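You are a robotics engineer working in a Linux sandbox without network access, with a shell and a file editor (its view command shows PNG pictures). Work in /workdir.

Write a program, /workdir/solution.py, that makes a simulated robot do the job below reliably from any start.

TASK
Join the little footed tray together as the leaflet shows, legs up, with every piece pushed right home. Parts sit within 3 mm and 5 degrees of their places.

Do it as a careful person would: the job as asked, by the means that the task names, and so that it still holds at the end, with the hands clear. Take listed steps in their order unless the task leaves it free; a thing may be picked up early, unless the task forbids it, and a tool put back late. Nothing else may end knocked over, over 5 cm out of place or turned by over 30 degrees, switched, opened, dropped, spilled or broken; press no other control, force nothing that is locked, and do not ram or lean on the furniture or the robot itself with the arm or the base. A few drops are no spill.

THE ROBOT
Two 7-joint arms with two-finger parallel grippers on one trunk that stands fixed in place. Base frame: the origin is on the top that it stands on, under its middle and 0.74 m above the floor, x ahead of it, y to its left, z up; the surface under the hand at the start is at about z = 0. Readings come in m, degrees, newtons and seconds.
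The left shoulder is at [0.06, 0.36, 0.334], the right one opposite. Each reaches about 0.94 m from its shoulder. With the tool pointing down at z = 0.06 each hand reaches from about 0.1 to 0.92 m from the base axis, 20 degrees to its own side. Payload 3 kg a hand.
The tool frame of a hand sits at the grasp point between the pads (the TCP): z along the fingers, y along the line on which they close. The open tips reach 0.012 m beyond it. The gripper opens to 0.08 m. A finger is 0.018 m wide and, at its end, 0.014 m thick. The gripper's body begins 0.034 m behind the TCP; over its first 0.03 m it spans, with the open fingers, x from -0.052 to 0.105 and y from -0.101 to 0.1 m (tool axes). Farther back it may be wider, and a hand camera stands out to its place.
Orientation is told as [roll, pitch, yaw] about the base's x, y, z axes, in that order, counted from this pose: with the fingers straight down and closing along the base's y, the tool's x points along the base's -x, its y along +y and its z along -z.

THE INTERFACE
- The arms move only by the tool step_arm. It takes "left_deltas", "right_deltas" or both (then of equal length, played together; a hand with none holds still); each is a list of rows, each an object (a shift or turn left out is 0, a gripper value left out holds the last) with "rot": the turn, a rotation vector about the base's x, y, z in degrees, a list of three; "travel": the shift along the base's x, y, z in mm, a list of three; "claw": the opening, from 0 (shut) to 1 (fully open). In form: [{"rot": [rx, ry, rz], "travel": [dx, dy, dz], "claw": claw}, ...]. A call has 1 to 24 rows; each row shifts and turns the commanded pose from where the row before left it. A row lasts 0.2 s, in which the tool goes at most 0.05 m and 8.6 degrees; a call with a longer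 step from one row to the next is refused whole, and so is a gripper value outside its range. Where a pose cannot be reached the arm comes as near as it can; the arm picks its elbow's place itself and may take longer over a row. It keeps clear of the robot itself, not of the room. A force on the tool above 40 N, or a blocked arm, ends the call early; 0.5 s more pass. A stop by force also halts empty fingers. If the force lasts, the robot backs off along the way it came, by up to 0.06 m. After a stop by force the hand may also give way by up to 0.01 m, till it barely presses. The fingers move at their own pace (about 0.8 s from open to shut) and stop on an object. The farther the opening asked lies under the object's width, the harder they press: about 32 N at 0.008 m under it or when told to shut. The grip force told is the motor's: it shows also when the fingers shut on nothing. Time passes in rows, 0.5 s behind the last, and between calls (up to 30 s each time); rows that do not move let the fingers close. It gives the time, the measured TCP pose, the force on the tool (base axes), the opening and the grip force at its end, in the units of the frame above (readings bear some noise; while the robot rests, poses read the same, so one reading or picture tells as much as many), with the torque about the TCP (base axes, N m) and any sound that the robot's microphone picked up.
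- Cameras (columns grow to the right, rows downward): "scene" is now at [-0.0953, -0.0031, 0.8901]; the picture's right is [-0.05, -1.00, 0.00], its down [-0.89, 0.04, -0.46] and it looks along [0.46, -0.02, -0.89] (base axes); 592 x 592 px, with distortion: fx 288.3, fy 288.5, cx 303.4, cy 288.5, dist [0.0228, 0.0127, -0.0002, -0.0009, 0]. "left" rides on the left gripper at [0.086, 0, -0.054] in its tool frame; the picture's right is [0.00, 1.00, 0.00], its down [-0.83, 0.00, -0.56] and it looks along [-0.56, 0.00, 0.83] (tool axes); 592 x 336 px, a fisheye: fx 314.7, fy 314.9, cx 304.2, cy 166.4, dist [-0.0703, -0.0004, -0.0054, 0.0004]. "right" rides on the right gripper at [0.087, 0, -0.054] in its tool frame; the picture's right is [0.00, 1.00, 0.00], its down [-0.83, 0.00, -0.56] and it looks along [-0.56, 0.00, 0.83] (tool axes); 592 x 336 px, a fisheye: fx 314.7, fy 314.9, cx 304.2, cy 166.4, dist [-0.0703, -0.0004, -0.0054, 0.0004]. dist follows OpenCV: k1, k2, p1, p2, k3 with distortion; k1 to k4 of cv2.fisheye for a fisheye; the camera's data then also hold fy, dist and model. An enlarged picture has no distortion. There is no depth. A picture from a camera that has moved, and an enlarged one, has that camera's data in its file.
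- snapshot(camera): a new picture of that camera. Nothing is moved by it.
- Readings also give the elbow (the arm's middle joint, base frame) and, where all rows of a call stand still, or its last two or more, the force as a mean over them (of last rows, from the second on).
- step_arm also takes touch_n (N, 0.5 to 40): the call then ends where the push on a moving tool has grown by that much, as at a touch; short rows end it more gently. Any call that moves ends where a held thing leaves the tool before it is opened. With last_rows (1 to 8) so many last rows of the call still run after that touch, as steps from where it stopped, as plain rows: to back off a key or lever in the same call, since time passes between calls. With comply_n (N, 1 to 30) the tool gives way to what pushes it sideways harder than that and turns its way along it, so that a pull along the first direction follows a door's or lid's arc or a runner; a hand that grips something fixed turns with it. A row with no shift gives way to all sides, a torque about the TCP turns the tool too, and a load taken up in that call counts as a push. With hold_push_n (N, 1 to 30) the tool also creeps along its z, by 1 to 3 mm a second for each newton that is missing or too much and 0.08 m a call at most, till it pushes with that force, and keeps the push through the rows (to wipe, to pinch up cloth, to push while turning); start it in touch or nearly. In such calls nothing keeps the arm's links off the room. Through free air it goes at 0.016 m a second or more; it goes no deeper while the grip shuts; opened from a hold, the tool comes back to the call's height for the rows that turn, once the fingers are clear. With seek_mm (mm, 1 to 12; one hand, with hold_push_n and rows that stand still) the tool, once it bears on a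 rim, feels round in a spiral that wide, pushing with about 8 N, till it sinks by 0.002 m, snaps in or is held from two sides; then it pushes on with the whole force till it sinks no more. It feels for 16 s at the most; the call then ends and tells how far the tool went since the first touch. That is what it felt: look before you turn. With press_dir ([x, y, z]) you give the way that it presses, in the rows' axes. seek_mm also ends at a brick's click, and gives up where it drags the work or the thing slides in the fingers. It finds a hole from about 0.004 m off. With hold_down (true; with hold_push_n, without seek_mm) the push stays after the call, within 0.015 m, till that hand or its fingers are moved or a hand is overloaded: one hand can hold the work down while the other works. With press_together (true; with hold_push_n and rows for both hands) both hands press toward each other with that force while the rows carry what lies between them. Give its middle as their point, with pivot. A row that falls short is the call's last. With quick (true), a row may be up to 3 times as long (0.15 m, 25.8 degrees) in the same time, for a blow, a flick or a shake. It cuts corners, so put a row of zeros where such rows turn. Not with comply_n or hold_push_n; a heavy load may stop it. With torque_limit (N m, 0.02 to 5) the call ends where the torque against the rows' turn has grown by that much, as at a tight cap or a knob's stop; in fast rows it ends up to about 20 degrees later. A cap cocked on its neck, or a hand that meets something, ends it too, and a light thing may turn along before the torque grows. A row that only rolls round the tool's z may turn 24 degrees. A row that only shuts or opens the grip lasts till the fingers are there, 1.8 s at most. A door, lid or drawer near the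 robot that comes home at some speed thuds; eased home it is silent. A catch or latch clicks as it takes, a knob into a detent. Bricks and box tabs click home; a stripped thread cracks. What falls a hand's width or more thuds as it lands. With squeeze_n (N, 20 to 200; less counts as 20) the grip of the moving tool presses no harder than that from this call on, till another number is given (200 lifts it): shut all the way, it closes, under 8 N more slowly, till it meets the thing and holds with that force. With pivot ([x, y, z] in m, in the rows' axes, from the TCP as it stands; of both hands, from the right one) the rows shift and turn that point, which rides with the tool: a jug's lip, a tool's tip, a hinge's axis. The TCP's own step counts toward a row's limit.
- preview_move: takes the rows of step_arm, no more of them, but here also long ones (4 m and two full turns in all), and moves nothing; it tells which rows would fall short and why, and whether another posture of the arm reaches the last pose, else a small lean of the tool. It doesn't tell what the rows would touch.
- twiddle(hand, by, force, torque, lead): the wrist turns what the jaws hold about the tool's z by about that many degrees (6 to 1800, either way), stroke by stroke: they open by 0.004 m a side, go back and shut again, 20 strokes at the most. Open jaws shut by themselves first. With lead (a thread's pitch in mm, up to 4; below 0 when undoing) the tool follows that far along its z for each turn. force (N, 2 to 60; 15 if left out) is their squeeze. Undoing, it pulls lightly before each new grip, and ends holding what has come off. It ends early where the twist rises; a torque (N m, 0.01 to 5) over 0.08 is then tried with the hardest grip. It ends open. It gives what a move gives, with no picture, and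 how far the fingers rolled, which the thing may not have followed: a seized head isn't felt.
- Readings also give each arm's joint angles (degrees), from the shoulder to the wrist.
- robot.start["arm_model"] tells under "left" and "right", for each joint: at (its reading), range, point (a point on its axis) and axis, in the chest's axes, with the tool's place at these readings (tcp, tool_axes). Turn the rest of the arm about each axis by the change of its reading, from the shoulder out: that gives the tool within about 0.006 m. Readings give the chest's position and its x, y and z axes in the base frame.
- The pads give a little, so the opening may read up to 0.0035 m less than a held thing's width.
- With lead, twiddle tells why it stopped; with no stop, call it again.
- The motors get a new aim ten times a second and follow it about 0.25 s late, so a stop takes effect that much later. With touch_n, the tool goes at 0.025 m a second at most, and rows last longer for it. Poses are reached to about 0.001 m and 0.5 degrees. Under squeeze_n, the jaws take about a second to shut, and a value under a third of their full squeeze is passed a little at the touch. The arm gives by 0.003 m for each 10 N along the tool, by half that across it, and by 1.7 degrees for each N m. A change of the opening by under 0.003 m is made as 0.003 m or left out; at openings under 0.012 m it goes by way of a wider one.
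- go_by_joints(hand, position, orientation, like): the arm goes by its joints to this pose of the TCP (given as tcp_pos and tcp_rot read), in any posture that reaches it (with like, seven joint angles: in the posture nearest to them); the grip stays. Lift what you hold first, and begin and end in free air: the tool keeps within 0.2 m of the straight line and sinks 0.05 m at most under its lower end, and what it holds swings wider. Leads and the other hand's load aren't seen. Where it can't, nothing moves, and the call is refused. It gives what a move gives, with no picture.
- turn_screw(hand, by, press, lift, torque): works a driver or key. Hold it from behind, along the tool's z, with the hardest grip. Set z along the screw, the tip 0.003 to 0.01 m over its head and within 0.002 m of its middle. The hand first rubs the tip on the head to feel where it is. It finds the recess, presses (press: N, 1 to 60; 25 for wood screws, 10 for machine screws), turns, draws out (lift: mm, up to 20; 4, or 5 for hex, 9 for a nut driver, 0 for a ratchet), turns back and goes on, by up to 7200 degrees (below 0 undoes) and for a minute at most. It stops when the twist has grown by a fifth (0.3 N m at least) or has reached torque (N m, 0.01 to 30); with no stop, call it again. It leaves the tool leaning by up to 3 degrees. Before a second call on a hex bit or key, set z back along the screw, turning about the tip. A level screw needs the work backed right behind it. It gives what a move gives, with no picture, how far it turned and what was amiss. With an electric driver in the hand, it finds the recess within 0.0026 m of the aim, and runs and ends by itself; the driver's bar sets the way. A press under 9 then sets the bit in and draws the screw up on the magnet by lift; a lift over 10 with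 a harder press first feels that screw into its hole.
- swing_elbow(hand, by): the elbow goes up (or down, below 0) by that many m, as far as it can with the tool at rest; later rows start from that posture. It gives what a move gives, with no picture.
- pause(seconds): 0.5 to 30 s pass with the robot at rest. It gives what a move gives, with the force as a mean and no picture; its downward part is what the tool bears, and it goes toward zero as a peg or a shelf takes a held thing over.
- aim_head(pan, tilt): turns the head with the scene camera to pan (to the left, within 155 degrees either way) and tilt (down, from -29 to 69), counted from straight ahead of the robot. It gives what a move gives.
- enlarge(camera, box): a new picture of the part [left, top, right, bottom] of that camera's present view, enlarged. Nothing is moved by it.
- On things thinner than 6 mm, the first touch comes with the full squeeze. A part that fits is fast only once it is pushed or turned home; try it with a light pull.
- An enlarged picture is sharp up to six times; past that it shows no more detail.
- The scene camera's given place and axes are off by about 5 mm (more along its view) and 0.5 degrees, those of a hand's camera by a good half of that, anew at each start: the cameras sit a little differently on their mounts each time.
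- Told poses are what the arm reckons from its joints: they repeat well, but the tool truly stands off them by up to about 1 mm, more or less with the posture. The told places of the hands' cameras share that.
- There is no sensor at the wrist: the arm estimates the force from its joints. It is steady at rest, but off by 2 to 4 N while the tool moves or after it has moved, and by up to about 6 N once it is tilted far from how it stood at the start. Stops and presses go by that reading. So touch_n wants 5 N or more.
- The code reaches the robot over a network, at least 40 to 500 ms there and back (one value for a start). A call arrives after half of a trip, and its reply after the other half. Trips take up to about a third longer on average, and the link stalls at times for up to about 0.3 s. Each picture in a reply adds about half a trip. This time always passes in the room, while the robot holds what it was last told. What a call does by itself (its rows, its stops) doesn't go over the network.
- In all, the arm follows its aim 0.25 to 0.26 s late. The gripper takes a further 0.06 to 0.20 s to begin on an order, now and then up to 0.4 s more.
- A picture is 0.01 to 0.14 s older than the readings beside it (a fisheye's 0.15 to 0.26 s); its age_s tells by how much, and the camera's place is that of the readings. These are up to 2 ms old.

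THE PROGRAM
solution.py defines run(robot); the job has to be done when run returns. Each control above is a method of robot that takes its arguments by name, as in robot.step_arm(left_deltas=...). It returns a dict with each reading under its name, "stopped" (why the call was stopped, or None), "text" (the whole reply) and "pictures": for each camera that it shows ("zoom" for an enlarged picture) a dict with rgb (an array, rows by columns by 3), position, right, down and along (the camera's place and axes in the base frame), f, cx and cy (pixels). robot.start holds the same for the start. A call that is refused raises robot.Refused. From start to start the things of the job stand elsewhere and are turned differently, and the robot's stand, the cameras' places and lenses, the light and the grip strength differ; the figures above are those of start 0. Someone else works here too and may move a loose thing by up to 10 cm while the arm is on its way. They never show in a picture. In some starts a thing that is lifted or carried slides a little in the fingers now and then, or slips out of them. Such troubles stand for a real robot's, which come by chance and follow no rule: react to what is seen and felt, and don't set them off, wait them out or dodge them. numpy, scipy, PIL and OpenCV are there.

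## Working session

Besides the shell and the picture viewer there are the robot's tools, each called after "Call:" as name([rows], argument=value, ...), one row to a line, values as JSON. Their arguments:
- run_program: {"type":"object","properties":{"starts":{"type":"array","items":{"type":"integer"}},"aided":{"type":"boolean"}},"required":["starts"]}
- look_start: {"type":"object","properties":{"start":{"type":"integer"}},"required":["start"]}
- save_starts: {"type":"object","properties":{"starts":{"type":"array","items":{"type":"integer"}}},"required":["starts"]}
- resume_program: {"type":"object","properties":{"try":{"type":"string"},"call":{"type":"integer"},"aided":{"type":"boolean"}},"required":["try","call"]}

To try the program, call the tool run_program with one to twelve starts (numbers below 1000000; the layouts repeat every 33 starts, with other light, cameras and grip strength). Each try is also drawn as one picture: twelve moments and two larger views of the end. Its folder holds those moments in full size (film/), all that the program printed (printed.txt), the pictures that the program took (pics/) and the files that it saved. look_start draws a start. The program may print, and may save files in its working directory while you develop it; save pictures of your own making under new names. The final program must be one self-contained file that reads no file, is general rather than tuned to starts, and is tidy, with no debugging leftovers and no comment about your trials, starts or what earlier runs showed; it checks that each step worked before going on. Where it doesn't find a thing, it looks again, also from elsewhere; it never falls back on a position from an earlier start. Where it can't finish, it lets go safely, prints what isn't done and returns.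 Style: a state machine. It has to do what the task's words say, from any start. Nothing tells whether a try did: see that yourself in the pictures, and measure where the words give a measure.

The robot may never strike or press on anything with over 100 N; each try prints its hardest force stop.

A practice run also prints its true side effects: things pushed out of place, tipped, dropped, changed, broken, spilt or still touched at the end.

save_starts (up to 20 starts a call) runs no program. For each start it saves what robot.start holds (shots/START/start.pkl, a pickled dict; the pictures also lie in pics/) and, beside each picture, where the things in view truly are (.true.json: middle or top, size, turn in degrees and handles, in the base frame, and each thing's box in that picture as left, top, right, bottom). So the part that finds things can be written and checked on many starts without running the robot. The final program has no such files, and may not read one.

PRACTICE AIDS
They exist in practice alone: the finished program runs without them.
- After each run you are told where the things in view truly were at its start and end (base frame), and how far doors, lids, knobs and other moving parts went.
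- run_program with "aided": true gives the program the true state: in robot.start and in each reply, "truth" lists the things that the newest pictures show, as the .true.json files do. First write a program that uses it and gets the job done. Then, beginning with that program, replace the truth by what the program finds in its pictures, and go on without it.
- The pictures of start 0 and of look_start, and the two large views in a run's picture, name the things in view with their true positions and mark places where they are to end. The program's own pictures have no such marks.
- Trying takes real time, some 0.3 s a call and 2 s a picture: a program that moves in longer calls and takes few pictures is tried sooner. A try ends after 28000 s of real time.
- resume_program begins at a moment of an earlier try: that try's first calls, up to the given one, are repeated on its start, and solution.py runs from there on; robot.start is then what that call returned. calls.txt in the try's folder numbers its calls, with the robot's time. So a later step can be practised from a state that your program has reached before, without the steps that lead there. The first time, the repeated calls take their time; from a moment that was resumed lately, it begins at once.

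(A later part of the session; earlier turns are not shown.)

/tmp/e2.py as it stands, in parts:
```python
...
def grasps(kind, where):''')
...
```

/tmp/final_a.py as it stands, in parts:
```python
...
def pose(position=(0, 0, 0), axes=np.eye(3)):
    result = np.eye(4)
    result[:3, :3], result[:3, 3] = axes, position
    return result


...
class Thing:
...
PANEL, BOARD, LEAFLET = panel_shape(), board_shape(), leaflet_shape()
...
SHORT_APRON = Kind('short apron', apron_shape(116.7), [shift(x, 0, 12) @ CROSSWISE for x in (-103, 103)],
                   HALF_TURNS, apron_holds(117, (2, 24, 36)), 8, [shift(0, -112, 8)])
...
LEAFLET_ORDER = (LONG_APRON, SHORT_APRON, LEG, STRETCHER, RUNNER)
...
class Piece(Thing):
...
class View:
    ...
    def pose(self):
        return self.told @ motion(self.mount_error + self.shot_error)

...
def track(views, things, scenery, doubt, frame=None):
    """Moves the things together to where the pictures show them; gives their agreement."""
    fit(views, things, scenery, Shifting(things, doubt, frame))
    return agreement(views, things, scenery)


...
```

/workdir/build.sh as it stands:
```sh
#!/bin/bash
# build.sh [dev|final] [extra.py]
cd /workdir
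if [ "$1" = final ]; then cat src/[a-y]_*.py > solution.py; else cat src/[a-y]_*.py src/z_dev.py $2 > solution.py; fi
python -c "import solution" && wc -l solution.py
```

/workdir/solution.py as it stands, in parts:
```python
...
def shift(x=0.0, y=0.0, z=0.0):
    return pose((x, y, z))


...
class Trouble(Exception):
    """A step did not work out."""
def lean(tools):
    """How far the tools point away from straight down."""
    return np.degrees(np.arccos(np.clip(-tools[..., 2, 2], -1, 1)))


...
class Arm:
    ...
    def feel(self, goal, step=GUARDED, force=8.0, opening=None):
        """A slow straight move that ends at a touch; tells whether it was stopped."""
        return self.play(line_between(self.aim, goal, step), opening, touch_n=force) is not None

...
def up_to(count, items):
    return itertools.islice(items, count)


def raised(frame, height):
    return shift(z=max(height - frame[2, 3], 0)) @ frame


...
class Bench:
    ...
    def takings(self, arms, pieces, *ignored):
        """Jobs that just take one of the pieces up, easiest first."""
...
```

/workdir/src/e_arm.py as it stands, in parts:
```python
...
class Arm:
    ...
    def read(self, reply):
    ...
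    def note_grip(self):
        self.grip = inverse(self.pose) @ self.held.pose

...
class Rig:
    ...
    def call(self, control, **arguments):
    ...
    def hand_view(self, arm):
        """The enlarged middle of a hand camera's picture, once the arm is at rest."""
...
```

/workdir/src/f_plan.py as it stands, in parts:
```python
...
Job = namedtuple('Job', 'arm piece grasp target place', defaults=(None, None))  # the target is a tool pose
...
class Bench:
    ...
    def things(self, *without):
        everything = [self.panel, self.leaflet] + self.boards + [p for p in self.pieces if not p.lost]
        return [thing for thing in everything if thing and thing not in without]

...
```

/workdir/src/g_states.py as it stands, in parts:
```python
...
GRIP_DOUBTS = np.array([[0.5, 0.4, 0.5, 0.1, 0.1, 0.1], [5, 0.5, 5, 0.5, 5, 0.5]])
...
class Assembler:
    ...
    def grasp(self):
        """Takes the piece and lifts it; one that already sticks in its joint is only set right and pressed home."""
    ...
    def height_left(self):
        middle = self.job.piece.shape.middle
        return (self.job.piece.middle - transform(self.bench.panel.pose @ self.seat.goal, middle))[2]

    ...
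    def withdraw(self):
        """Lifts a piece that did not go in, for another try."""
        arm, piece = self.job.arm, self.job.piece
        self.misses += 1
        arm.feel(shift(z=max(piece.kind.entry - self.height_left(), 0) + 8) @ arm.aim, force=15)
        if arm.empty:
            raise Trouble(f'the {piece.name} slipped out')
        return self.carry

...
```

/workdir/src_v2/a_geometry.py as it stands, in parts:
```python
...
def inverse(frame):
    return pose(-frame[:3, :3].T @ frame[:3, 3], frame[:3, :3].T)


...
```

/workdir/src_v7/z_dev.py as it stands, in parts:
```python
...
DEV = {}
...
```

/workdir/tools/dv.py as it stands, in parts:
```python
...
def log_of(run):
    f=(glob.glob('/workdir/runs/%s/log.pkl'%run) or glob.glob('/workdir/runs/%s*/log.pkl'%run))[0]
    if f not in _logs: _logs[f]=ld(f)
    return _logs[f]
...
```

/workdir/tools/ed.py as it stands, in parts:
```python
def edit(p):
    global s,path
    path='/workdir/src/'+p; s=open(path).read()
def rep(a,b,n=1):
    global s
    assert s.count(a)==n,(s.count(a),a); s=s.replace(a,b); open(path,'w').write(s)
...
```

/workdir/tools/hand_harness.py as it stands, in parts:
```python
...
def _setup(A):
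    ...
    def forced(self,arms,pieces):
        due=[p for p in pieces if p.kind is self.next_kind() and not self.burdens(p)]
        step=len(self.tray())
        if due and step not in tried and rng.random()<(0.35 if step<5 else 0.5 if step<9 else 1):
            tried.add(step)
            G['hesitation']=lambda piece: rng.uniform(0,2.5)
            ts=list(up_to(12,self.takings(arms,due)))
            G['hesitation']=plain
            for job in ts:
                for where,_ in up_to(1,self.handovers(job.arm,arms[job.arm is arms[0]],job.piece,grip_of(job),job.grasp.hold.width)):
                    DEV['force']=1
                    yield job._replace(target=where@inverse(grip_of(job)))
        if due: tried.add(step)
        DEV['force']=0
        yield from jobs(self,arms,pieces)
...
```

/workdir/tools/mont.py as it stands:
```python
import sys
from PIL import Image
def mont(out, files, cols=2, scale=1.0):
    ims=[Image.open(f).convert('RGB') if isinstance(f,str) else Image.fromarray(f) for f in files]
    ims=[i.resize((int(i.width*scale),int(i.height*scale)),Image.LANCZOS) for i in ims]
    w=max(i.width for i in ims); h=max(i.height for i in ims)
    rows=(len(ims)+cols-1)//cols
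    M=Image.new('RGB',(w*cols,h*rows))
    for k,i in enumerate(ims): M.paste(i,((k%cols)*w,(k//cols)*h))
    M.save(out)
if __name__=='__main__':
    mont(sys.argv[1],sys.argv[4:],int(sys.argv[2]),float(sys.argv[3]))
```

```bash
cd /workdir && awk '/^\[approach\]/{n++} n==4' runs/035_start71/log.txt | cut -c1-150 | head -130
```

```text
[approach] t=390 cpu=37 right short apron cost 0.00 open 28 place 0
   pic 38 right
   track short apron 1 q 0.83 [ 0.2  0.3  0.2  0.   0.  -0.1] sd 0.8
   track short apron 1 q 0.83 [ 0.2  0.4  0.2  0.   0.  -0.1] sd 5.0
[grasp] t=396 cpu=37 
    r [ 688.  -282.8  155.3] [ 0.   0.  90.6] F[-1.1 -0.5  0.9] gap 28.2 j[-21  31  30] 
    r [ 688.2 -282.3   32. ] [ 0.   0.  90.6] F[0.2 0.6 0. ] gap 28.2 j[-15  44  23] 
    r [ 688.2 -282.3   32. ] [ 0.   0.  90.6] F[-0.2  0.4  0.6] gap 8.0 j[-15  44  23] 
    r [ 688.1 -282.4   51.9] [ 0.   0.  90.6] F[ 0.3  1.3 -0.1] gap 8.0 j[-16  42  24] 
[carry] t=407 cpu=37 
[line_up] t=411 cpu=37 
   pic 39 right
   track panel 3 q 0.71 [ 0.4  0.9  0.5 -0.   0.  -0.1] sd 0.8
   track panel 3 q 0.71 [ 0.4  0.8  0.6 -0.1  0.  -0.1] sd 5.0
   pic 40 scene
   track short apron 1 q 0.86 [-0.2  0.  -0.3  0.   0.   0. ] sd 0.5
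   track short apron 1 q 0.86 [-0.2  0.  -0.3  0.   0.1  0. ] sd 5.0
[insert] t=412 cpu=37 
    r [614.1   6.2 154.7] [ 0.1  0.1 88.9] F[-0.2  1.9 -0.4] gap 8.0 j[ 6 36 32] 
      off [0.66, 0.06, 118.75, -0.06, 0.08, -0.05] view 89
    r [613.5   6.4  55.7] [ 0.1  0.1 89. ] F[-1.2  0.7 -0.1] gap 8.0 j[10 46 27] 
      off [0.06, 0.26, 19.75, -0.06, 0.08, 0.05] view 89
    r [613.4   5.8  46.7] [ 0.1  0.1 88.9] F[-1.2  2.  -0.2] gap 8.0 j[10 47 26] 
      off [-0.04, -0.34, 10.75, -0.06, 0.08, -0.05] view 89
    r [613.4   5.8  46.7] [ 0.1  0.1 88.9] F[-1.2  2.1 -0.2] gap 8.0 j[10 47 26] 
      off [-0.04, -0.34, 10.75, -0.06, 0.08, -0.05] view 89
    r [613.5   5.9  43. ] [ 0.1  0.1 89. ] F[-0.4  0.6  1.2] gap 8.0 j[10 48 26] stopped in row 6 (right hand): the force on the tool changed by as mu
      off [0.06, -0.24, 7.05, -0.06, 0.08, 0.05] view 89
   height left 7.1
[withdraw] t=423 cpu=37 
    r [613.2   5.8  51.6] [ 0.1  0.2 89. ] F[0.4 1.2 1.5] gap 8.0 j[10 47 26] 
[carry] t=424 cpu=37 
[line_up] t=426 cpu=37 
   pic 41 right
   track panel 3 q 0.69 [-0.2  0.3  0.3 -0.   0.   0. ] sd 0.8
   track panel 3 q 0.69 [-0.2  0.3  0.3 -0.   0.   0. ] sd 5.0
   pic 42 scene
   track short apron 1 q 0.85 [ 0. -0.  0.  0. -0.  0.] sd 0.5
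   track short apron 1 q 0.86 [ 0.  -0.  -0.  -0.   0.1  0. ] sd 5.0
[insert] t=427 cpu=38 
    r [613.3   7.  154.9] [ 0.1  0.1 88.9] F[ 0.   1.7 -0.4] gap 8.0 j[ 6 36 31] 
      off [0.04, 0.52, 119.18, -0.07, 0.08, -0.06] view 89
    r [613.5   7.3  55.6] [ 0.1  0.1 88.9] F[-0.9  0.6  0.4] gap 8.0 j[10 46 26] 
      off [0.24, 0.82, 19.88, -0.07, 0.08, -0.06] view 89
    r [613.3   7.2  47.2] [ 0.1  0.1 88.9] F[1.1 0.7 1.5] gap 8.0 j[10 47 26] 
      off [0.04, 0.72, 11.48, -0.07, 0.08, -0.06] view 89
    r [613.3   8.2  46.9] [ 0.1  0.1 88.9] F[0.8 0.4 1.7] gap 8.0 j[11 47 26] 
      off [0.04, 1.72, 11.18, -0.07, 0.08, -0.06] view 89
    r [613.8   8.3  43.6] [ 0.  -0.3 89. ] F[0.6 1.6 0.9] gap 8.0 j[10 48 25] stopped in row 6 (right hand): the force on the tool changed by as much 
      off [0.58, 1.98, 7.9, 0.33, -0.02, 0.04] view 89
   height left 7.9
[withdraw] t=438 cpu=38 
    r [613.2   7.7  51.7] [ 0.1 -0.2 89. ] F[-0.9  0.3  1.8] gap 8.0 j[10 47 26] 
[carry] t=439 cpu=38 
[line_up] t=442 cpu=38 
   pic 43 right
   track panel 3 q 0.70 [-0.  -0.2  0.5 -0.  -0.  -0. ] sd 0.8
   track panel 3 q 0.71 [-0.  -0.2  0.6 -0.  -0.  -0. ] sd 5.0
   pic 44 scene
   track short apron 1 q 0.85 [-0.1  0.1 -0.1 -0.  -0.   0. ] sd 0.5
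   track short apron 1 q 0.85 [-0.1  0.1 -0.1 -0.1 -0.   0. ] sd 5.0
[insert] t=443 cpu=38 
    r [613.2   4.4 154.6] [ 0.  -0.2 89. ] F[-0.5  0.8 -0.5] gap 8.0 j[ 6 36 31] 
      off [-0.07, -1.64, 118.63, 0.25, 0.01, 0.07] view 89
    r [613.5   4.5  55.8] [ 0.  -0.2 89. ] F[-0.5  1.3  1.1] gap 8.0 j[10 46 26] 
      off [0.23, -1.54, 19.83, 0.25, 0.01, 0.07] view 89
    r [613.2   4.5  46.7] [ 0.  -0.2 89. ] F[-0.1  0.9  1.2] gap 8.0 j[10 47 25] 
      off [-0.07, -1.54, 10.73, 0.25, 0.01, 0.07] view 89
    r [613.3   4.5  46.8] [ 0.  -0.2 89. ] F[-0.1  0.8  1. ] gap 8.0 j[10 47 25] 
      off [0.03, -1.54, 10.83, 0.25, 0.01, 0.07] view 89
    r [613.7   5.5  42.9] [ 0.  0. 89.] F[0.2 1.4 0.6] gap 8.0 j[11 47 25] stopped in row 6 (right hand): the force on the tool changed by as much as 
      off [0.43, -0.63, 6.92, 0.05, 0.01, 0.07] view 89
   height left 6.9
[withdraw] t=454 cpu=38 
    r [613.6   4.6  51.7] [-0.1  0.  88.9] F[ 0.5  1.9 -0.5] gap 8.0 j[11 46 25] 
[carry] t=455 cpu=38 
[line_up] t=457 cpu=38 
   pic 45 right
   track panel 3 q 0.71 [0.3 0.1 0.4 0.  0.  0. ] sd 0.8
   track panel 3 q 0.71 [ 0.3  0.1  0.5 -0.   0.   0. ] sd 5.0
   pic 46 scene
   track short apron 1 q 0.85 [ 0.  -0.1  0.1  0.  -0.   0. ] sd 0.5
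   track short apron 1 q 0.85 [ 0.  -0.1  0.1 -0.   0.1  0.1] sd 5.0
[insert] t=458 cpu=39 
    r [613.4   5.7 154.7] [-0.1  0.  89. ] F[1.2 0.1 0. ] gap 8.0 j[ 7 36 30] 
      off [0.03, -0.55, 118.75, 0.04, -0.1, 0.02] view 89
    r [613.5   6.4  56.4] [-0.1  0.  89. ] F[-0.3  0.6 -0.3] gap 8.0 j[11 46 25] 
      off [0.13, 0.15, 20.45, 0.04, -0.1, 0.02] view 89
    r [613.3   5.9  47.4] [ 0.  0. 89.] F[ 0.3  1.7 -0.1] gap 8.0 j[11 47 24] 
      off [-0.11, -0.35, 11.45, 0.04, -0.0, 0.02] view 89
    r [613.3   5.9  47.5] [-0.1  0.  89. ] F[ 0.1  1.6 -0.2] gap 8.0 j[11 47 24] 
      off [-0.07, -0.35, 11.55, 0.04, -0.1, 0.02] view 89
    r [613.4   6.1  42.8] [ 0.  0. 89.] F[-2.1  0.1  0.1] gap 8.0 j[12 47 24] stopped in row 5 (right hand): the force on the tool changed by as much 
      off [-0.01, -0.15, 6.85, 0.04, -0.0, 0.02] view 89
   height left 6.9
[withdraw] t=469 cpu=39 
    r [613.2   6.1  52.3] [-0.1  0.  89. ] F[-0.7  2.1  0. ] gap 8.0 j[11 46 25] 
[carry] t=470 cpu=39 
[line_up] t=472 cpu=39 
   pic 47 right
   track panel 3 q 0.70 [-0.1 -0.1  0.4 -0.   0.  -0. ] sd 0.8
   track panel 3 q 0.70 [-0.1 -0.1  0.5 -0.1  0.  -0. ] sd 5.0
   pic 48 scene
   track short apron 1 q 0.84 [ 0.   0.1 -0.1 -0.   0.   0. ] sd 0.5
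   track short apron 1 q 0.84 [ 0.   0.1 -0.  -0.   0.1  0. ] sd 5.0
[insert] t=473 cpu=39 
    r [612.4   6.  155.6] [-0.1  0.  89. ] F[ 0.3  0.9 -0.1] gap 8.0 j[ 8 35 29] 
      off [-0.95, -0.16, 119.74, 0.05, -0.1, 0.02] view 89
    r [612.2   6.3  55.7] [-0.1  0.  89. ] F[ 0.8  1.6 -0.3] gap 8.0 j[11 46 24] 
      off [-1.15, 0.14, 19.84, 0.05, -0.1, 0.02] view 89
    r [612.3   6.2  47.1] [ 0.  0. 89.] F[-0.8  1.6 -0.3] gap 8.0 j[12 46 24] 
      off [-1.09, 0.04, 11.24, 0.05, -0.0, 0.02] view 89
    r [612.3   6.1  47.3] [-0.1  0.  89. ] F[-0.9  1.5 -0.4] gap 8.0 j[12 46 24] 
      off [-1.05, -0.06, 11.44, 0.05, -0.1, 0.02] view 89
    r [612.9   6.2  35.8] [-0.1  0.  89. ] F[-1.2  0.6  3.4] gap 8.0 j[12 48 23] 
      off [-0.45, 0.04, -0.06, 0.05, -0.1, 0.02] view 89
   height left -0.1
[press] t=484 cpu=39 
[release] t=486 cpu=39 
    r [612.5   6.5  70.2] [-0.1 -0.1 89. ] F[-0.7  0.5  0.3] gap 21.9 j[11 44 25] 
   pic 49 right
   track panel 4 q 0.76 [ 0.1  0.1  0.3 -0.  -0.1  0.1] sd 0.8
   track panel 4 q 0.76 [ 0.1  0.1  0.3 -0.  -0.1  0.1] sd 5.0
   pic 50 scene
   track short apron 1 q 0.71 [ 0.3  0.1 -0.1 -0.  -0.   0. ] sd 0.8
   track short apron 1 q 0.71 [ 0.3  0.1 -0.1 -0.1 -0.2  0. ] sd 3.0
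   misfit short apron xy 0.4 z -0.1..-0.0
Joined a short apron.
[choose] t=493 cpu=40 
```

```bash
cd /workdir && python - <<'EOF'
exec(open('/workdir/tools/dv.py').read())
import base64
L=log_of('032_start106'); e=[p for p in L['pics'] if sum(w[2] is not None for w in p['world'])==3][0]
start=dict(L['start']); start['pictures']={k:dict(v,rgb=v['rgb'].shape) for k,v in start['pictures'].items()}; start.pop('truth',None)
print([(w[0],w[1][:3,3].round(),w[2]) for w in e['world'] if 'apron' in w[0]])
blob=base64.b64encode(pickle.dumps(dict(start=start,world=e['world'],mounts=e['mounts']))).decode()
open('/tmp/res.py','w').write('''
_MAX=10
import base64
_S=pickle.loads(base64.b64decode(%r))
for v in _S['start']['pictures'].values(): v['rgb']=np.zeros(v['rgb'],np.uint8)
_run=run
def run(robot):
    robot.start=_S['start']; _run(robot)
def _setup(A):
    b=A.bench; K={k.name:k for k in LEAFLET_ORDER}
    for name,T,place,lost,loaded in _S['world']:
        if name=='panel': b.panel=Thing(name,PANEL,T.copy())
        elif name=='leaflet': b.leaflet=Thing(name,LEAFLET,T.copy())
        elif name=='board': b.boards.append(Thing(name,BOARD,T.copy()))
        else:
            p=Piece(K[name],T.copy()); p.place=place; p.lost=lost; b.pieces.append(p)
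    for m,x in zip([a.mount_error for a in A.rig.arms]+[A.rig.scene_error],_S['mounts']): m[:]=x
    A.rig.call('pause',seconds=0.5)
    for a in A.rig.arms: a.aim=a.pose
    shorts=[p for p in b.pieces if p.kind is SHORT_APRON]
    for p in shorts: p.place=None
    shorts[0].place=int(np.argmax([(b.panel.pose@w)[1,3] for w in SHORT_APRON.places])); shorts[0].pose=b.panel.pose@SHORT_APRON.places[shorts[0].place]
    arm=A.rig.arms[0]; p=shorts[1]
    gs=[g for g in grasps(SHORT_APRON,np.eye(4)) if g.hold.width==8]
    v=A.rig.hand_view(arm); best=[]
    for g in gs:
        p.pose=arm.pose@inverse(g.tool)
        if np.linalg.norm(p.middle-[398,-89,228])<14:
            DEV['hunting']=1; q=track([v],[p],b.things(),GRIP_DOUBTS[1],arm.pose); DEV['hunting']=0; best.append((q,p.pose,g))
    q,p.pose,g=max(best,key=lambda x:x[0]); print('held',q,p.middle)
    arm.held,arm.hold=p,g.hold; arm.note_grip(); A.origin=p.pose; A.job=Job(arm,p,g._replace(tool=arm.pose))
    A.survey=A.carry
    DEV['stop']=lambda A,name: name=='approach'
'''%blob)
EOF
./build.sh dev /tmp/res.py
```

```text
[('long apron', array([604., -79.,  12.]), 1), ('short apron', array([671., 240.,   8.]), None), ('long apron', array([464., -86.,  12.]), 0), ('short apron', array([529.,  20.,  12.]), 0)]
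2193 solution.py
```

Call:
resume_program(try="031_start106", call=244, aided=true)

```text
start 106: the program ran to its end; ended at 645 s after 90 calls; force stops 0; side effects: none; picture: runs/036_start106/film.png
truly, at the start (base frame, m): footed tray panel middle [0.533, -0.083, 0.01], turned 93.0 degrees; square leg middle [0.556, -0.296, 0.07], turned 90.0 degrees; square leg middle [0.566, 0.135, 0.07], turned 93.0 degrees; square leg middle [0.556, -0.496, 0.07], turned 90.0 degrees; square leg middle [0.557, 0.335, 0.07], turned 93.0 degrees; long apron middle [0.609, -0.396, 0.028], turned 90.0 degrees; short apron middle [0.666, -0.396, 0.028], turned 90.0 degrees; long stretcher middle [0.499, -0.395, 0.022], turned 90.0 degrees; foot runner middle [0.438, -0.395, 0.023], turned 90.0 degrees; long apron middle [0.614, 0.237, 0.028], turned 93.0 degrees; short apron middle [0.671, 0.24, 0.028], turned 93.0 degrees; long stretcher middle [0.505, 0.232, 0.022], turned 93.0 degrees; foot runner middle [0.444, 0.23, 0.023], turned 93.0 degrees; second footed tray board middle [0.559, 0.235, 0.009], turned 93.0 degrees; first footed tray board middle [0.554, -0.396, 0.009], turned 90.0 degrees
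truly, at the end (base frame, m): footed tray panel middle [0.533, -0.083, 0.01], turned 93.0 degrees; square leg middle [0.556, -0.296, 0.07], turned 90.0 degrees; square leg middle [0.566, 0.135, 0.07], turned 93.0 degrees; square leg middle [0.556, -0.496, 0.07], turned 90.0 degrees; square leg middle [0.557, 0.335, 0.07], turned 93.0 degrees; long apron middle [0.463, -0.087, 0.032], turned 93.0 degrees; short apron middle [0.367, -0.058, 0.004], turned 55.0 degrees; long stretcher middle [0.499, -0.395, 0.022], turned 90.0 degrees; foot runner middle [0.438, -0.395, 0.023], turned 90.0 degrees; long apron middle [0.603, -0.079, 0.032], turned 93.0 degrees; short apron middle [0.528, 0.02, 0.032], turned -177.0 degrees; long stretcher middle [0.505, 0.232, 0.022], turned 93.0 degrees; foot runner middle [0.444, 0.23, 0.023], turned 93.0 degrees
484 heard: thud
```

```bash
cd /workdir && grep -v "^   track\|misfit" runs/036_start106/log.txt | cut -c1-260 | head -70
```

```text
   pic 0 left
held 0.8716534204903864 [398.5 -89.4 227.7]
[carry] t=473 cpu=1 
   preview: left hand would fall short: row 1, 2, 3, 4, 5, 6 (row 1: joint 1, 6 at its end (1 is at the shoulder); short by 0.016 m and 11.0 degrees; another posture of the arm reaches the last pose)
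   unreachable left [array([711., -50., 155.,  12., -10.,  53.]), array([711., -50.,  37.,  12., -10.,  53.])] [0.1 0.1]
[hand_over] t=473 cpu=1 
[set_down] t=473 cpu=1 
   preview: left hand would fall short: row 2, 3, 4 (row 2: joint 1, 6 at its end (1 is at the shoulder); short by 0.065 m and 25.0 degrees; another posture of the arm reaches the last pose)
   unreachable left [array([507., -58.,  95.,  -6., -14., -22.]), array([507., -58.,  25.,  -6., -14., -22.])] [0. 0.]
   preview: left hand would fall short: row 1, 2, 3, 4 (row 1: joint 1, 6 at its end (1 is at the shoulder); short by 0.008 m and 3.0 degrees; another posture of the arm reaches the last pose)
   unreachable left [array([521., -59.,  95.,  -3., -15., -11.]), array([521., -59.,  25.,  -3., -15., -11.])] [0. 0.]
   preview: left hand would fall short: row 2, 3, 4 (row 2: joint 1, 6 at its end (1 is at the shoulder); short by 0.069 m and 29.0 degrees; another posture of the arm reaches the last pose)
   unreachable left [array([497., -58.,  95.,  -3., -15., -12.]), array([497., -58.,  25.,  -3., -15., -12.])] [0. 0.]
   preview: left hand would fall short: row 1, 2, 3 (row 1: joint 1, 6 at its end (1 is at the shoulder); short by 0.048 m and 16.0 degrees; another posture of the arm reaches the last pose)
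   unreachable left [array([513., -58.,  95., -10., -12., -42.]), array([513., -58.,  25., -10., -12., -42.])] [0. 0.]
   preview: left hand would fall short: row 1, 2, 3 (row 1: joint 1, 6 at its end (1 is at the shoulder); short by 0.006 m and 2.0 degrees; another posture of the arm reaches the last pose)
   unreachable left [array([497., -55.,  95., -14.,  -7., -65.]), array([497., -55.,  25., -14.,  -7., -65.])] [0. 0.]
   preview: left hand would fall short: row 1, 2, 3, 4 (row 1: joint 1, 6 at its end (1 is at the shoulder); short by 0.032 m and 14.0 degrees; another posture of the arm reaches the last pose)
   unreachable left [array([521., -60.,  95.,  -0., -16.,  -0.]), array([521., -60.,  25.,  -0., -16.,  -0.])] [0. 0.]
   preview: left hand would fall short: row 1, 2, 3, 4 (row 1: joint 1, 6 at its end (1 is at the shoulder); short by 0.032 m and 14.0 degrees; another posture of the arm reaches the last pose)
   unreachable left [array([521., -60.,  95.,  -0., -16.,  -0.]), array([521., -60.,  25.,  -0., -16.,  -0.])] [0. 0.]
   preview: left hand would fall short: row 2, 3, 4 (row 2: joint 1, 6 at its end (1 is at the shoulder); short by 0.064 m and 24.0 degrees; another posture of the arm reaches the last pose)
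   unreachable left [array([491., -58.,  95.,  -6., -14., -22.]), array([491., -58.,  25.,  -6., -14., -22.])] [0. 0.]
    l [408.8 -67.3 225.9] [  46.3  -12.4 -135.3] F[-0.8  3.  -0.6] gap 8.1 j[ 164  -27 -105] 
    l [408.9 -67.2 225.9] [  46.3  -12.4 -135.3] F[-0.7  3.2 -0.4] gap 21.9 j[ 164  -27 -105] heard: thud
    l [395.3 -45.5 249.7] [  46.3  -12.4 -135.2] F[-0.9  3.2 -1.3] gap 21.9 j[148 -22 -89] 
[search] t=488 cpu=1 
   pic 1 right
   pic 2 right
   pic 3 right
   hunt short apron q 0.77 [373.4 -70.3   3.6] [-89.3  -0.1  55.4] 4.0s
[choose] t=516 cpu=9 
[inspect] t=516 cpu=9 
   pic 4 right
   pic 5 right
   pic 6 right
[choose] t=540 cpu=13 
    straighten right [-60.7, -23.5, 2.2, 130.0, 1.0, 73.3, -0.8] None
[drag] t=554 cpu=14 left short apron cost 0.00 open 0 place None
    l [428.1 -13.3 174.6] [ 0.1 -0.4 55.7] F[ 0.7  1.9 -1.1] gap 0.0 j[-7 16 53] 
    l [373.1 -70.9 155.1] [-0.  -0.4 55.7] F[ 1.2  1.3 -1.9] gap 0.0 j[23 15 31] 
    l [373.5 -70.3  29.1] [-0.  -0.4 55.7] F[ 0.1  1.6 -0.5] gap 0.0 j[45 31  8] 
    l [373.3 -70.9  19.4] [-0.  -0.4 55.7] F[ 0.6  1.2 -1.2] gap 0.0 j[54 32  0] stopped in row 9 (left hand): the force on the tool changed by as much as was asked; the commanded pose now lies on the row's line, as far along as the tool got
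    l [373.6 -70.9  19.4] [ 0.  -0.3 55.6] F[-0.8  2.1  3.5] gap 0.0 j[55 32 -1] 
    l [367.8 -57.8  19.7] [-0.2 -0.2 55.7] F[ 0.9 -1.5  3.4] gap 0.0 j[59 30 -4] 
    l [366.3 -56.5 155.9] [-0.1 -0.3 55.7] F[-0.3  1.4 -1.6] gap 0.0 j[61 11 -7] 
[search] t=579 cpu=14 
   pic 7 left
   pic 8 left
   pic 9 left
[choose] t=595 cpu=18 
[inspect] t=595 cpu=18 
    straighten left [-59.3, -23.3, 1.1, 129.8, 0.5, 73.5, -0.3] None
   pic 10 right
   pic 11 right
   pic 12 right
[choose] t=632 cpu=21 
[approach] t=645 cpu=22 right short apron cost 0.00 open 53 place None
```

```bash
cd /workdir && sed -i 's/A.origin=p.pose;/A.origin=shift(z=-500)@p.pose;/' /tmp/res.py && ./build.sh dev /tmp/res.py
```

```text
2193 solution.py
```

Call:
resume_program(try="031_start106", call=244, aided=true)

```text
start 106: the program ran to its end; ended at 615 s after 96 calls; force stops 0; side effects: none; picture: runs/037_start106/film.png
truly, at the start (base frame, m): footed tray panel middle [0.533, -0.083, 0.01], turned 93.0 degrees; square leg middle [0.556, -0.296, 0.07], turned 90.0 degrees; square leg middle [0.566, 0.135, 0.07], turned 93.0 degrees; square leg middle [0.556, -0.496, 0.07], turned 90.0 degrees; square leg middle [0.557, 0.335, 0.07], turned 93.0 degrees; long apron middle [0.609, -0.396, 0.028], turned 90.0 degrees; short apron middle [0.666, -0.396, 0.028], turned 90.0 degrees; long stretcher middle [0.499, -0.395, 0.022], turned 90.0 degrees; foot runner middle [0.438, -0.395, 0.023], turned 90.0 degrees; long apron middle [0.614, 0.237, 0.028], turned 93.0 degrees; short apron middle [0.671, 0.24, 0.028], turned 93.0 degrees; long stretcher middle [0.505, 0.232, 0.022], turned 93.0 degrees; foot runner middle [0.444, 0.23, 0.023], turned 93.0 degrees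; second footed tray board middle [0.559, 0.235, 0.009], turned 93.0 degrees; first footed tray board middle [0.554, -0.396, 0.009], turned 90.0 degrees
truly, at the end (base frame, m): footed tray panel middle [0.533, -0.082, 0.01], turned 93.0 degrees; square leg middle [0.556, -0.296, 0.07], turned 90.0 degrees; square leg middle [0.566, 0.135, 0.07], turned 93.0 degrees; square leg middle [0.556, -0.496, 0.07], turned 90.0 degrees; square leg middle [0.557, 0.335, 0.07], turned 93.0 degrees; long apron middle [0.463, -0.086, 0.032], turned 93.0 degrees; short apron middle [0.538, -0.185, 0.032], turned -177.0 degrees; long stretcher middle [0.499, -0.395, 0.022], turned 90.0 degrees; foot runner middle [0.438, -0.395, 0.023], turned 90.0 degrees; long apron middle [0.603, -0.079, 0.032], turned 93.0 degrees; short apron middle [0.528, 0.02, 0.032], turned -177.0 degrees; long stretcher middle [0.505, 0.232, 0.022], turned 93.0 degrees; foot runner middle [0.444, 0.23, 0.023], turned 93.0 degrees
Setback: there is no spot for the short apron.
```

```bash
cd /workdir && grep -v "^   track\|misfit\|preview\|unreachable" runs/037_start106/log.txt | cut -c1-200 | head -70
```

```text
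   pic 0 left
held 0.8688183852453005 [398.5 -89.4 227.7]
[carry] t=473 cpu=1 
[hand_over] t=473 cpu=1 
[set_down] t=473 cpu=1 
Setback: there is no spot for the short apron.
[recover] t=473 cpu=1 
[step_aside] t=478 cpu=1 
    l [408.9 -67.4 230.5] [  46.3  -12.4 -135.3] F[-0.3  3.  -0.1] gap 8.1 j[ 164  -24 -105] 
    straighten left [49.3, -23.3, 1.3, 129.8, 0.5, 73.6, -0.8] None
   pic 1 scene
[carry] t=485 cpu=1 
[line_up] t=489 cpu=1 
   pic 2 left
   pic 3 scene
[insert] t=490 cpu=2 
    l [ 516.3 -185.6  154.4] [ -0.3 -15.1   3.4] F[-0.1  1.  -0.3] gap 8.1 j[52 36  0] 
      off [0.18, 0.53, 119.55, -0.27, 0.04, 0.29] view 3
    l [ 515.6 -186.4   54.2] [ -0.3 -15.1   3.3] F[ 0.7  0.8 -0.3] gap 8.1 j[53 47 -2] 
      off [-0.51, -0.3, 19.35, -0.27, 0.04, 0.19] view 3
    l [ 515.8 -185.9   45.8] [ -0.3 -15.1   3.4] F[0.9 1.  0.6] gap 8.1 j[53 48 -2] 
      off [-0.32, 0.23, 10.95, -0.27, 0.04, 0.29] view 3
    l [ 515.9 -185.9   45.8] [ -0.3 -15.1   3.4] F[1.  1.1 0.7] gap 8.1 j[53 48 -2] 
      off [-0.22, 0.23, 10.95, -0.27, 0.04, 0.29] view 3
    l [ 516.4 -186.1   43.1] [ -0.3 -15.4   3.4] F[0.6 0.3 0.9] gap 8.1 j[53 48 -2] stopped in row 5 (left hand): the force on the tool changed by as much as was asked; the commanded pose now lies on 
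      off [0.4, 0.04, 8.37, -0.25, -0.26, 0.29] view 3
   height left 8.4
[withdraw] t=502 cpu=2 
    l [ 516.2 -186.4   51.3] [ -0.3 -15.4   3.4] F[ 1.4  0.6 -1.7] gap 8.1 j[53 47 -2] 
[carry] t=503 cpu=2 
[line_up] t=505 cpu=2 
   pic 4 left
   pic 5 scene
[insert] t=507 cpu=2 
    l [ 516.9 -185.9  154.8] [ -0.3 -15.4   3.4] F[0.  0.5 0.1] gap 8.1 j[52 36 -1] 
      off [0.88, 0.15, 120.42, -0.25, -0.31, 0.31] view 3
    l [ 517.2 -185.7   54.3] [ -0.3 -15.4   3.4] F[-0.1  1.4  0. ] gap 8.1 j[53 47 -2] 
      off [1.18, 0.35, 19.92, -0.25, -0.31, 0.31] view 3
    l [ 517.2 -185.5   45.5] [ -0.3 -15.4   3.4] F[0.2 0.3 0.2] gap 8.1 j[53 48 -3] 
      off [1.18, 0.55, 11.12, -0.25, -0.31, 0.31] view 3
    l [ 517.2 -186.    45.1] [ -0.3 -15.3   2.9] F[0.3 0.4 0.2] gap 8.1 j[53 48 -2] 
      off [1.15, -0.15, 10.68, -0.25, -0.21, -0.19] view 3
    l [ 517.8 -186.8   38.8] [ -0.2 -15.4   3. ] F[0.4 0.3 1.3] gap 8.1 j[54 49 -3] stopped in row 7 (left hand): the force on the tool changed by as much as was asked; the commanded pose now lies on 
      off [1.79, -0.86, 4.42, -0.15, -0.3, -0.06] view 3
   height left 4.4
[press] t=519 cpu=2 
    l [ 517.4 -186.7   38.3] [ -0.4 -15.7   3.1] F[-4.9  5.4 16.9] gap 8.1 j[54 49 -3] 
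[withdraw] t=520 cpu=2 
    l [ 516.9 -185.9   40. ] [ -0.2 -15.3   2.9] F[-0.4  0.1 -1.2] gap 8.1 j[53 49 -2] 
[carry] t=522 cpu=2 
[line_up] t=524 cpu=2 
   pic 6 left
   pic 7 scene
[insert] t=525 cpu=2 
    l [ 514.5 -185.6  155. ] [ -0.3 -14.8   3. ] F[ 1.4  0.8 -0.6] gap 8.1 j[52 36 -1] 
      off [-1.72, -0.07, 119.26, -0.27, 0.27, -0.12] view 3
    l [ 515.1 -186.    56.2] [ -0.3 -14.9   3. ] F[ 0.5  1.6 -0.6] gap 8.1 j[53 47 -2] 
      off [-1.08, -0.46, 20.5, -0.27, 0.17, -0.12] view 3
    l [ 514.9 -185.5   46.9] [ -0.2 -14.9   3. ] F[ 0.4  2.  -0.3] gap 8.1 j[53 48 -2] 
      off [-1.28, 0.09, 11.2, -0.17, 0.18, -0.1] view 3
    l [ 514.9 -185.5   46.9] [ -0.2 -14.9   3. ] F[ 0.3  2.  -0.4] gap 8.1 j[53 48 -2] 
      off [-1.28, 0.09, 11.2, -0.17, 0.18, -0.1] view 3
    l [ 515.1 -186.3   38.2] [ -0.2 -15.3   3.1] F[-2.2  4.2  5.4] gap 8.1 j[54 49 -3] 
      off [-0.92, -0.67, 2.66, -0.15, -0.22, 0.0] view 3
   height left 2.7
[press] t=537 cpu=2 
    l [ 515.3 -186.6   38.1] [ -0.5 -15.2   3.1] F[-3.2  7.6 19.1] gap 8.1 j[54 49 -3] 
[withdraw] t=539 cpu=2 
    l [ 515.2 -185.5   40.2] [ -0.2 -14.8   3.2] F[ 1.   0.4 -1.2] gap 8.1 j[54 49 -3] 
[carry] t=540 cpu=2 
```

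```bash
cd /workdir && grep -v "misfit\|preview\|unreachable" runs/037_start106/log.txt | cut -c1-140 | awk '/t=489/{f=1} f' | grep -E "track|^\[(ins|press|with|rel)|height|F\[.*[0-9][0-9]\.[0-9]\]|Joined" | head -60
```

```text
   track panel 4 q 0.81 [ 0.3  0.9 -0.2  0.1  0.   0.1] sd 0.8
   track panel 4 q 0.82 [ 0.3  0.9 -0.2  0.1  0.   0.1] sd 5.0
   track short apron 1 q 0.74 [ 0.5 -0.  -0.7  0.   0.1  0.1] sd 0.5
   track short apron 1 q 0.85 [ 1.4 -0.  -1.9  0.  -0.4  0.1] sd 5.0
[insert] t=490 cpu=2 
   height left 8.4
[withdraw] t=502 cpu=2 
   track panel 4 q 0.79 [-0.1  0.2 -0.5  0.1  0.1  0. ] sd 0.8
   track panel 4 q 0.79 [-0.1  0.2 -0.4  0.1  0.1  0. ] sd 5.0
   track short apron 1 q 0.84 [ 0.1  0.1 -0.1 -0.  -0.  -0. ] sd 0.5
   track short apron 1 q 0.84 [ 0.2  0.1 -0.2  0.  -0.  -0.1] sd 5.0
[insert] t=507 cpu=2 
   height left 4.4
[press] t=519 cpu=2 
    l [ 517.4 -186.7   38.3] [ -0.4 -15.7   3.1] F[-4.9  5.4 16.9] gap 8.1 j[54 49 -3] 
[withdraw] t=520 cpu=2 
   track panel 4 q 0.80 [ 0.   0.2 -0.   0.1  0.   0. ] sd 0.8
   track panel 4 q 0.80 [-0.1  0.2  0.1  0.1  0.1  0. ] sd 5.0
   track short apron 1 q 0.71 [ 0.1 -0.1  0.7  0.  -0.   0. ] sd 0.5
   track short apron 1 q 0.70 [-0.1 -0.1  1.1  0.   0.3  0. ] sd 5.0
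[insert] t=525 cpu=2 
   height left 2.7
[press] t=537 cpu=2 
    l [ 515.3 -186.6   38.1] [ -0.5 -15.2   3.1] F[-3.2  7.6 19.1] gap 8.1 j[54 49 -3] 
[withdraw] t=539 cpu=2 
   track panel 4 q 0.80 [ 0.1 -0.1 -0.3  0.1  0.   0. ] sd 0.8
   track panel 4 q 0.80 [ 0.1 -0.1 -0.3  0.1  0.1  0. ] sd 5.0
   track short apron 1 q 0.71 [-0.1 -0.   0.2  0.  -0.   0. ] sd 0.5
   track short apron 1 q 0.88 [-1.6 -0.1  0.7  0.1 -2.6 -0. ] sd 5.0
   track panel 4 q 0.79 [-0.3  0.4 -0.2  0.1  0.   0. ] sd 0.8
   track panel 4 q 0.79 [-0.3  0.5 -0.1  0.1  0.1  0. ] sd 5.0
   track short apron 1 q 0.85 [ 0.1  0.1  0.  -0.  -0.   0. ] sd 0.5
   track short apron 1 q 0.86 [ 0.3  0.1 -0.7 -0.  -0.7  0. ] sd 5.0
[insert] t=548 cpu=3 
   height left 0.8
[press] t=559 cpu=3 
[release] t=561 cpu=3 
   track panel 5 q 0.80 [ 0.3  0.1 -0.2  0.1  0.1  0. ] sd 0.8
   track panel 5 q 0.80 [ 0.2  0.1 -0.1  0.1  0.2  0. ] sd 5.0
   track short apron 1 q 0.77 [ 0.  -0.1  0.  -0.  -0.  -0. ] sd 0.8
   track short apron 1 q 0.77 [ 0.2 -0.1  0.2 -0.1 -0.1 -0. ] sd 3.0
Joined a short apron.
[inspect] t=568 cpu=4 
   track panel 5 q 0.72 [ 0.7 -1.4 -0.2 -0.  -0.1 -0. ] sd 0.8
   track panel 5 q 0.72 [ 0.8 -1.5 -0.2 -0.  -0.1 -0. ] sd 5.0
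   track board 1 q 0.84 [ 0.2  0.1  0.2 -0.  -0.  -0. ] sd 0.8
   track board 1 q 0.84 [ 0.3  0.1  0.2 -0.  -0.  -0. ] sd 5.0
   track board 1 q 0.88 [-0.1  0.2 -0.1  0.  -0.  -0. ] sd 0.8
   track board 1 q 0.88 [-0.1  0.2 -0.1  0.  -0.  -0. ] sd 5.0
   track long apron 1 q 0.73 [ 0.1  0.2  0.2 -0.  -0.   0. ] sd 0.8
   track long apron 1 q 0.73 [ 0.1  0.1  0.2 -0.5 -0.1  0.1] sd 3.0
   track short apron 1 q 0.77 [ 0.1 -0.1 -0.2 -0.  -0.   0. ] sd 0.8
   track short apron 1 q 0.77 [ 0.1 -0.1 -0.3 -0.1 -0.2  0. ] sd 3.0
   track leg 1 q 0.73 [-0.1  0.1 -0.1 -0.  -0.   0. ] sd 0.8
   track leg 1 q 0.73 [-0.1  0.1 -0.1  0.3 -0.1  0.2] sd 3.0
   track stretcher 1 q 0.75 [ 0.  -0.1  0.1 -0.  -0.  -0.1] sd 0.8
   track stretcher 1 q 0.75 [ 0.  -0.3  0.1 -0.8  0.  -0.2] sd 3.0
   track long apron 1 q 0.72 [-0.3 -0.2  0.2  0.   0.  -0. ] sd 0.8
   track long apron 1 q 0.72 [-0.3 -0.1  0.2  0.2 -0.  -0.1] sd 3.0
   track short apron 1 q 0.65 [-0.1 -0.2 -0.1 -0.   0.  -0. ] sd 0.8
```

```bash
cd /workdir && cat > /tmp/e4.py <<'EOF'
exec(open('/workdir/tools/ed.py').read())
edit('g_states.py')
rep("arm.feel(shift(z=max(piece.kind.entry - self.height_left(), 0) + 8) @ arm.aim, force=15)",
    "arm.feel(raised(arm.aim, arm.pose[2, 3] + max(piece.kind.entry - self.height_left(), 0) + 8), force=15)")
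EOF
python /tmp/e4.py && ./build.sh final && awk 'length>120' solution.py; python - <<'EOF'
p='/workdir/tools/hand_harness.py'; s=open(p).read()
s=s.replace("ts=list(up_to(12,self.takings(arms,due)))","ts=list(up_to(70,self.takings(arms,due))); ts.sort(key=lambda j:-lean(j.grasp.tool)/40+rng.uniform(0,1)); ts=ts[:25]")
s=s.replace("(0.35 if step<5 else 0.5 if step<9 else 1)","(0.5 if step<5 else 0.5 if step<9 else 1)")
s+='''    ho=A.hand_over
    def h():
        r=ho()
        if r==A.carry and rng.random()<0.3: raise Trouble('test after hand-over, swivel %.0f'%A.job.arm.swivel)
        return r
    A.hand_over=h
'''
open(p,'w').write(s)
EOF
./build.sh dev tools/hand_harness.py
```

```text
2074 solution.py
2195 solution.py
```

Call:
run_program(starts=[73,75,80,90], aided=true)

```text
start 73: the program ran to its end; ended at 1207 s after 627 calls; force stops 0; side effects: none; picture: runs/038_start73/film.png
truly, at the start (base frame, m): footed tray panel middle [0.533, -0.082, 0.01], turned 93.0 degrees; square leg middle [0.557, -0.295, 0.07], turned 90.0 degrees; square leg middle [0.566, 0.135, 0.07], turned 93.0 degrees; square leg middle [0.556, -0.495, 0.07], turned 90.0 degrees; square leg middle [0.557, 0.335, 0.07], turned 93.0 degrees; long apron middle [0.609, -0.395, 0.028], turned 90.0 degrees; short apron middle [0.666, -0.396, 0.028], turned 90.0 degrees; long stretcher middle [0.499, -0.395, 0.022], turned 90.0 degrees; foot runner middle [0.438, -0.395, 0.023], turned 90.0 degrees; long apron middle [0.614, 0.238, 0.028], turned 93.0 degrees; short apron middle [0.671, 0.24, 0.028], turned 93.0 degrees; long stretcher middle [0.504, 0.233, 0.022], turned 93.0 degrees; foot runner middle [0.444, 0.23, 0.023], turned 93.0 degrees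; first footed tray board middle [0.554, -0.395, 0.009], turned 90.0 degrees; second footed tray board middle [0.559, 0.235, 0.009], turned 93.0 degrees; footed tray leaflet middle [0.209, 0.053, 0.133], turned 81.0 degrees
truly, at the end (base frame, m): footed tray panel middle [0.533, -0.083, 0.01], turned 93.0 degrees; square leg middle [0.609, -0.182, 0.072], turned 93.0 degrees; square leg middle [0.458, 0.017, 0.072], turned 93.0 degrees; square leg middle [0.469, -0.189, 0.072], turned 93.0 degrees; square leg middle [0.598, 0.024, 0.072], turned 93.0 degrees; long apron middle [0.464, -0.086, 0.032], turned -87.0 degrees; short apron middle [0.528, 0.021, 0.032], turned 3.0 degrees; long stretcher middle [0.464, -0.086, 0.081], turned 93.0 degrees; foot runner middle [0.529, 0.02, 0.127], turned -177.0 degrees; long apron middle [0.603, -0.079, 0.032], turned 93.0 degrees; short apron middle [0.539, -0.186, 0.032], turned -177.0 degrees; long stretcher middle [0.604, -0.079, 0.081], turned -87.0 degrees; foot runner middle [0.539, -0.185, 0.127], turned 3.0 degrees
The tray is joined.

start 75: the program ran to its end; ended at 1121 s after 605 calls; force stops 0; side effects: none; picture: runs/038_start75/film.png
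truly, at the start (base frame, m): footed tray panel middle [0.507, 0.04, 0.01], turned 92.0 degrees; square leg middle [0.581, -0.161, 0.07], turned 85.0 degrees; square leg middle [0.55, 0.235, 0.07], turned 87.0 degrees; square leg middle [0.564, -0.361, 0.07], turned 85.0 degrees; square leg middle [0.559, 0.435, 0.07], turned 87.0 degrees; long apron middle [0.625, -0.265, 0.028], turned 85.0 degrees; short apron middle [0.682, -0.27, 0.028], turned 85.0 degrees; long stretcher middle [0.515, -0.256, 0.022], turned 85.0 degrees; foot runner middle [0.455, -0.251, 0.023], turned 85.0 degrees; long apron middle [0.607, 0.333, 0.028], turned 87.0 degrees; short apron middle [0.664, 0.33, 0.028], turned 87.0 degrees; long stretcher middle [0.497, 0.338, 0.022], turned 87.0 degrees; foot runner middle [0.396, 0.364, 0.007], turned -94.0 degrees; second footed tray board middle [0.552, 0.335, 0.009], turned 87.0 degrees; first footed tray board middle [0.57, -0.261, 0.009], turned 85.0 degrees; footed tray leaflet middle [0.22, 0.025, 0.133], turned 79.0 degrees
truly, at the end (base frame, m): footed tray panel middle [0.507, 0.04, 0.01], turned 92.0 degrees; square leg middle [0.58, -0.061, 0.072], turned 91.0 degrees; square leg middle [0.435, 0.141, 0.072], turned 92.0 degrees; square leg middle [0.44, -0.065, 0.072], turned 92.0 degrees; square leg middle [0.575, 0.145, 0.072], turned 92.0 degrees; long apron middle [0.437, 0.038, 0.032], turned 92.0 degrees; short apron middle [0.51, -0.063, 0.032], turned 2.0 degrees; long stretcher middle [0.578, 0.042, 0.081], turned 92.0 degrees; foot runner middle [0.505, 0.143, 0.127], turned -179.0 degrees; long apron middle [0.577, 0.042, 0.032], turned 92.0 degrees; short apron middle [0.504, 0.143, 0.032], turned -179.0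 degrees; long stretcher middle [0.438, 0.038, 0.081], turned 91.0 degrees; foot runner middle [0.51, -0.063, 0.127], turned 2.0 degrees
Setback: test after hand-over, swivel 22.
Setback: the short apron does not look home.
Setback: test after hand-over, swivel 15.
Setback: test after hand-over, swivel 37.
The tray is joined.

start 80: the program ran to its end; ended at 1260 s after 754 calls; force stops 0; side effects: none; picture: runs/038_start80/film.png
truly, at the start (base frame, m): footed tray panel middle [0.523, 0.077, 0.01], turned -41.0 degrees; square leg middle [0.352, -0.089, 0.07], turned 48.0 degrees; square leg middle [0.668, 0.188, 0.07], turned 50.0 degrees; square leg middle [0.219, -0.238, 0.07], turned 48.0 degrees; square leg middle [0.795, 0.343, 0.07], turned 50.0 degrees; long apron middle [0.325, -0.199, 0.028], turned 48.0 degrees; short apron middle [0.368, -0.236, 0.028], turned 48.0 degrees; long stretcher middle [0.243, -0.126, 0.022], turned 48.0 degrees; foot runner middle [0.185, -0.089, 0.023], turned -126.0 degrees; long apron middle [0.772, 0.232, 0.028], turned 50.0 degrees; short apron middle [0.816, 0.196, 0.028], turned 50.0 degrees; long stretcher middle [0.688, 0.302, 0.022], turned 50.0 degrees; foot runner middle [0.641, 0.341, 0.023], turned 50.0 degrees; footed tray leaflet middle [0.332, 0.389, 0.133], turned 49.0 degrees; first footed tray board middle [0.284, -0.162, 0.009], turned 48.0 degrees; second footed tray board middle [0.73, 0.267, 0.009], turned 50.0 degrees
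truly, at the end (base frame, m): footed tray panel middle [0.523, 0.077, 0.01], turned -41.0 degrees; square leg middle [0.554, -0.043, 0.072], turned 140.0 degrees; square leg middle [0.493, 0.198, 0.072], turned 49.0 degrees; square leg middle [0.4, 0.093, 0.072], turned 138.0 degrees; square leg middle [0.647, 0.062, 0.072], turned 49.0 degrees; long apron middle [0.477, 0.025, 0.032], turned 138.0 degrees; short apron middle [0.446, 0.145, 0.032], turned 49.0 degrees; long stretcher middle [0.57, 0.13, 0.081], turned 139.0 degrees; foot runner middle [0.446, 0.146, 0.127], turned 49.0 degrees; long apron middle [0.57, 0.13, 0.032], turned -41.0 degrees; short apron middle [0.601, 0.009, 0.032], turned 49.0 degrees; long stretcher middle [0.477, 0.025, 0.081], turned 138.0 degrees; foot runner middle [0.601, 0.009, 0.127], turned -132.0 degrees
Setback: test after hand-over, swivel 16.
The tray is joined.
847 the left forearm leant on something, up to 4 N
853 the left forearm leant on something, up to 7 N
941 the left forearm leant on something, up to 25 N

start 90: the program ran to its end; ended at 1218 s after 723 calls; force stops 0; side effects: none; picture: runs/038_start90/film.png
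truly, at the start (base frame, m): footed tray panel middle [0.271, 0.227, 0.01], turned 87.0 degrees; square leg middle [0.268, 0.03, 0.07], turned 91.0 degrees; square leg middle [0.261, 0.45, 0.07], turned 82.0 degrees; square leg middle [0.273, -0.17, 0.07], turned 91.0 degrees; square leg middle [0.288, 0.648, 0.07], turned 82.0 degrees; long apron middle [0.324, -0.069, 0.028], turned 91.0 degrees; short apron middle [0.381, -0.067, 0.028], turned 91.0 degrees; long stretcher middle [0.214, -0.072, 0.022], turned 91.0 degrees; foot runner middle [0.156, -0.193, 0.017], turned -97.0 degrees; long apron middle [0.327, 0.542, 0.028], turned 82.0 degrees; short apron middle [0.384, 0.534, 0.028], turned 82.0 degrees; long stretcher middle [0.218, 0.557, 0.022], turned 82.0 degrees; foot runner middle [0.154, 0.582, 0.023], turned 94.0 degrees; second footed tray board middle [0.273, 0.549, 0.009], turned 82.0 degrees; first footed tray board middle [0.269, -0.07, 0.009], turned 91.0 degrees
truly, at the end (base frame, m): footed tray panel middle [0.272, 0.228, 0.01], turned 87.0 degrees; square leg middle [0.197, 0.129, 0.072], turned 87.0 degrees; square leg middle [0.207, 0.334, 0.072], turned 87.0 degrees; square leg middle [0.337, 0.121, 0.072], turned 87.0 degrees; square leg middle [0.347, 0.327, 0.072], turned 87.0 degrees; long apron middle [0.342, 0.224, 0.032], turned -93.0 degrees; short apron middle [0.277, 0.331, 0.032], turned 177.0 degrees; long stretcher middle [0.342, 0.225, 0.081], turned 87.0 degrees; foot runner middle [0.267, 0.125, 0.127], turned 177.0 degrees; long apron middle [0.202, 0.231, 0.032], turned 87.0 degrees; short apron middle [0.267, 0.125, 0.032], turned -3.0 degrees; long stretcher middle [0.202, 0.232, 0.081], turned 87.0 degrees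; foot runner middle [0.277, 0.331, 0.127], turned -3.0 degrees
Setback: test after hand-over, swivel 34.
Setback: the right arm was stopped: stopped in row 4 (right hand): the held thing left the
Setback: the left arm was stopped: it fell short.
Setback: the left arm was stopped: stopped in row 3 (left hand): the held thing left the t
The tray is joined.
```

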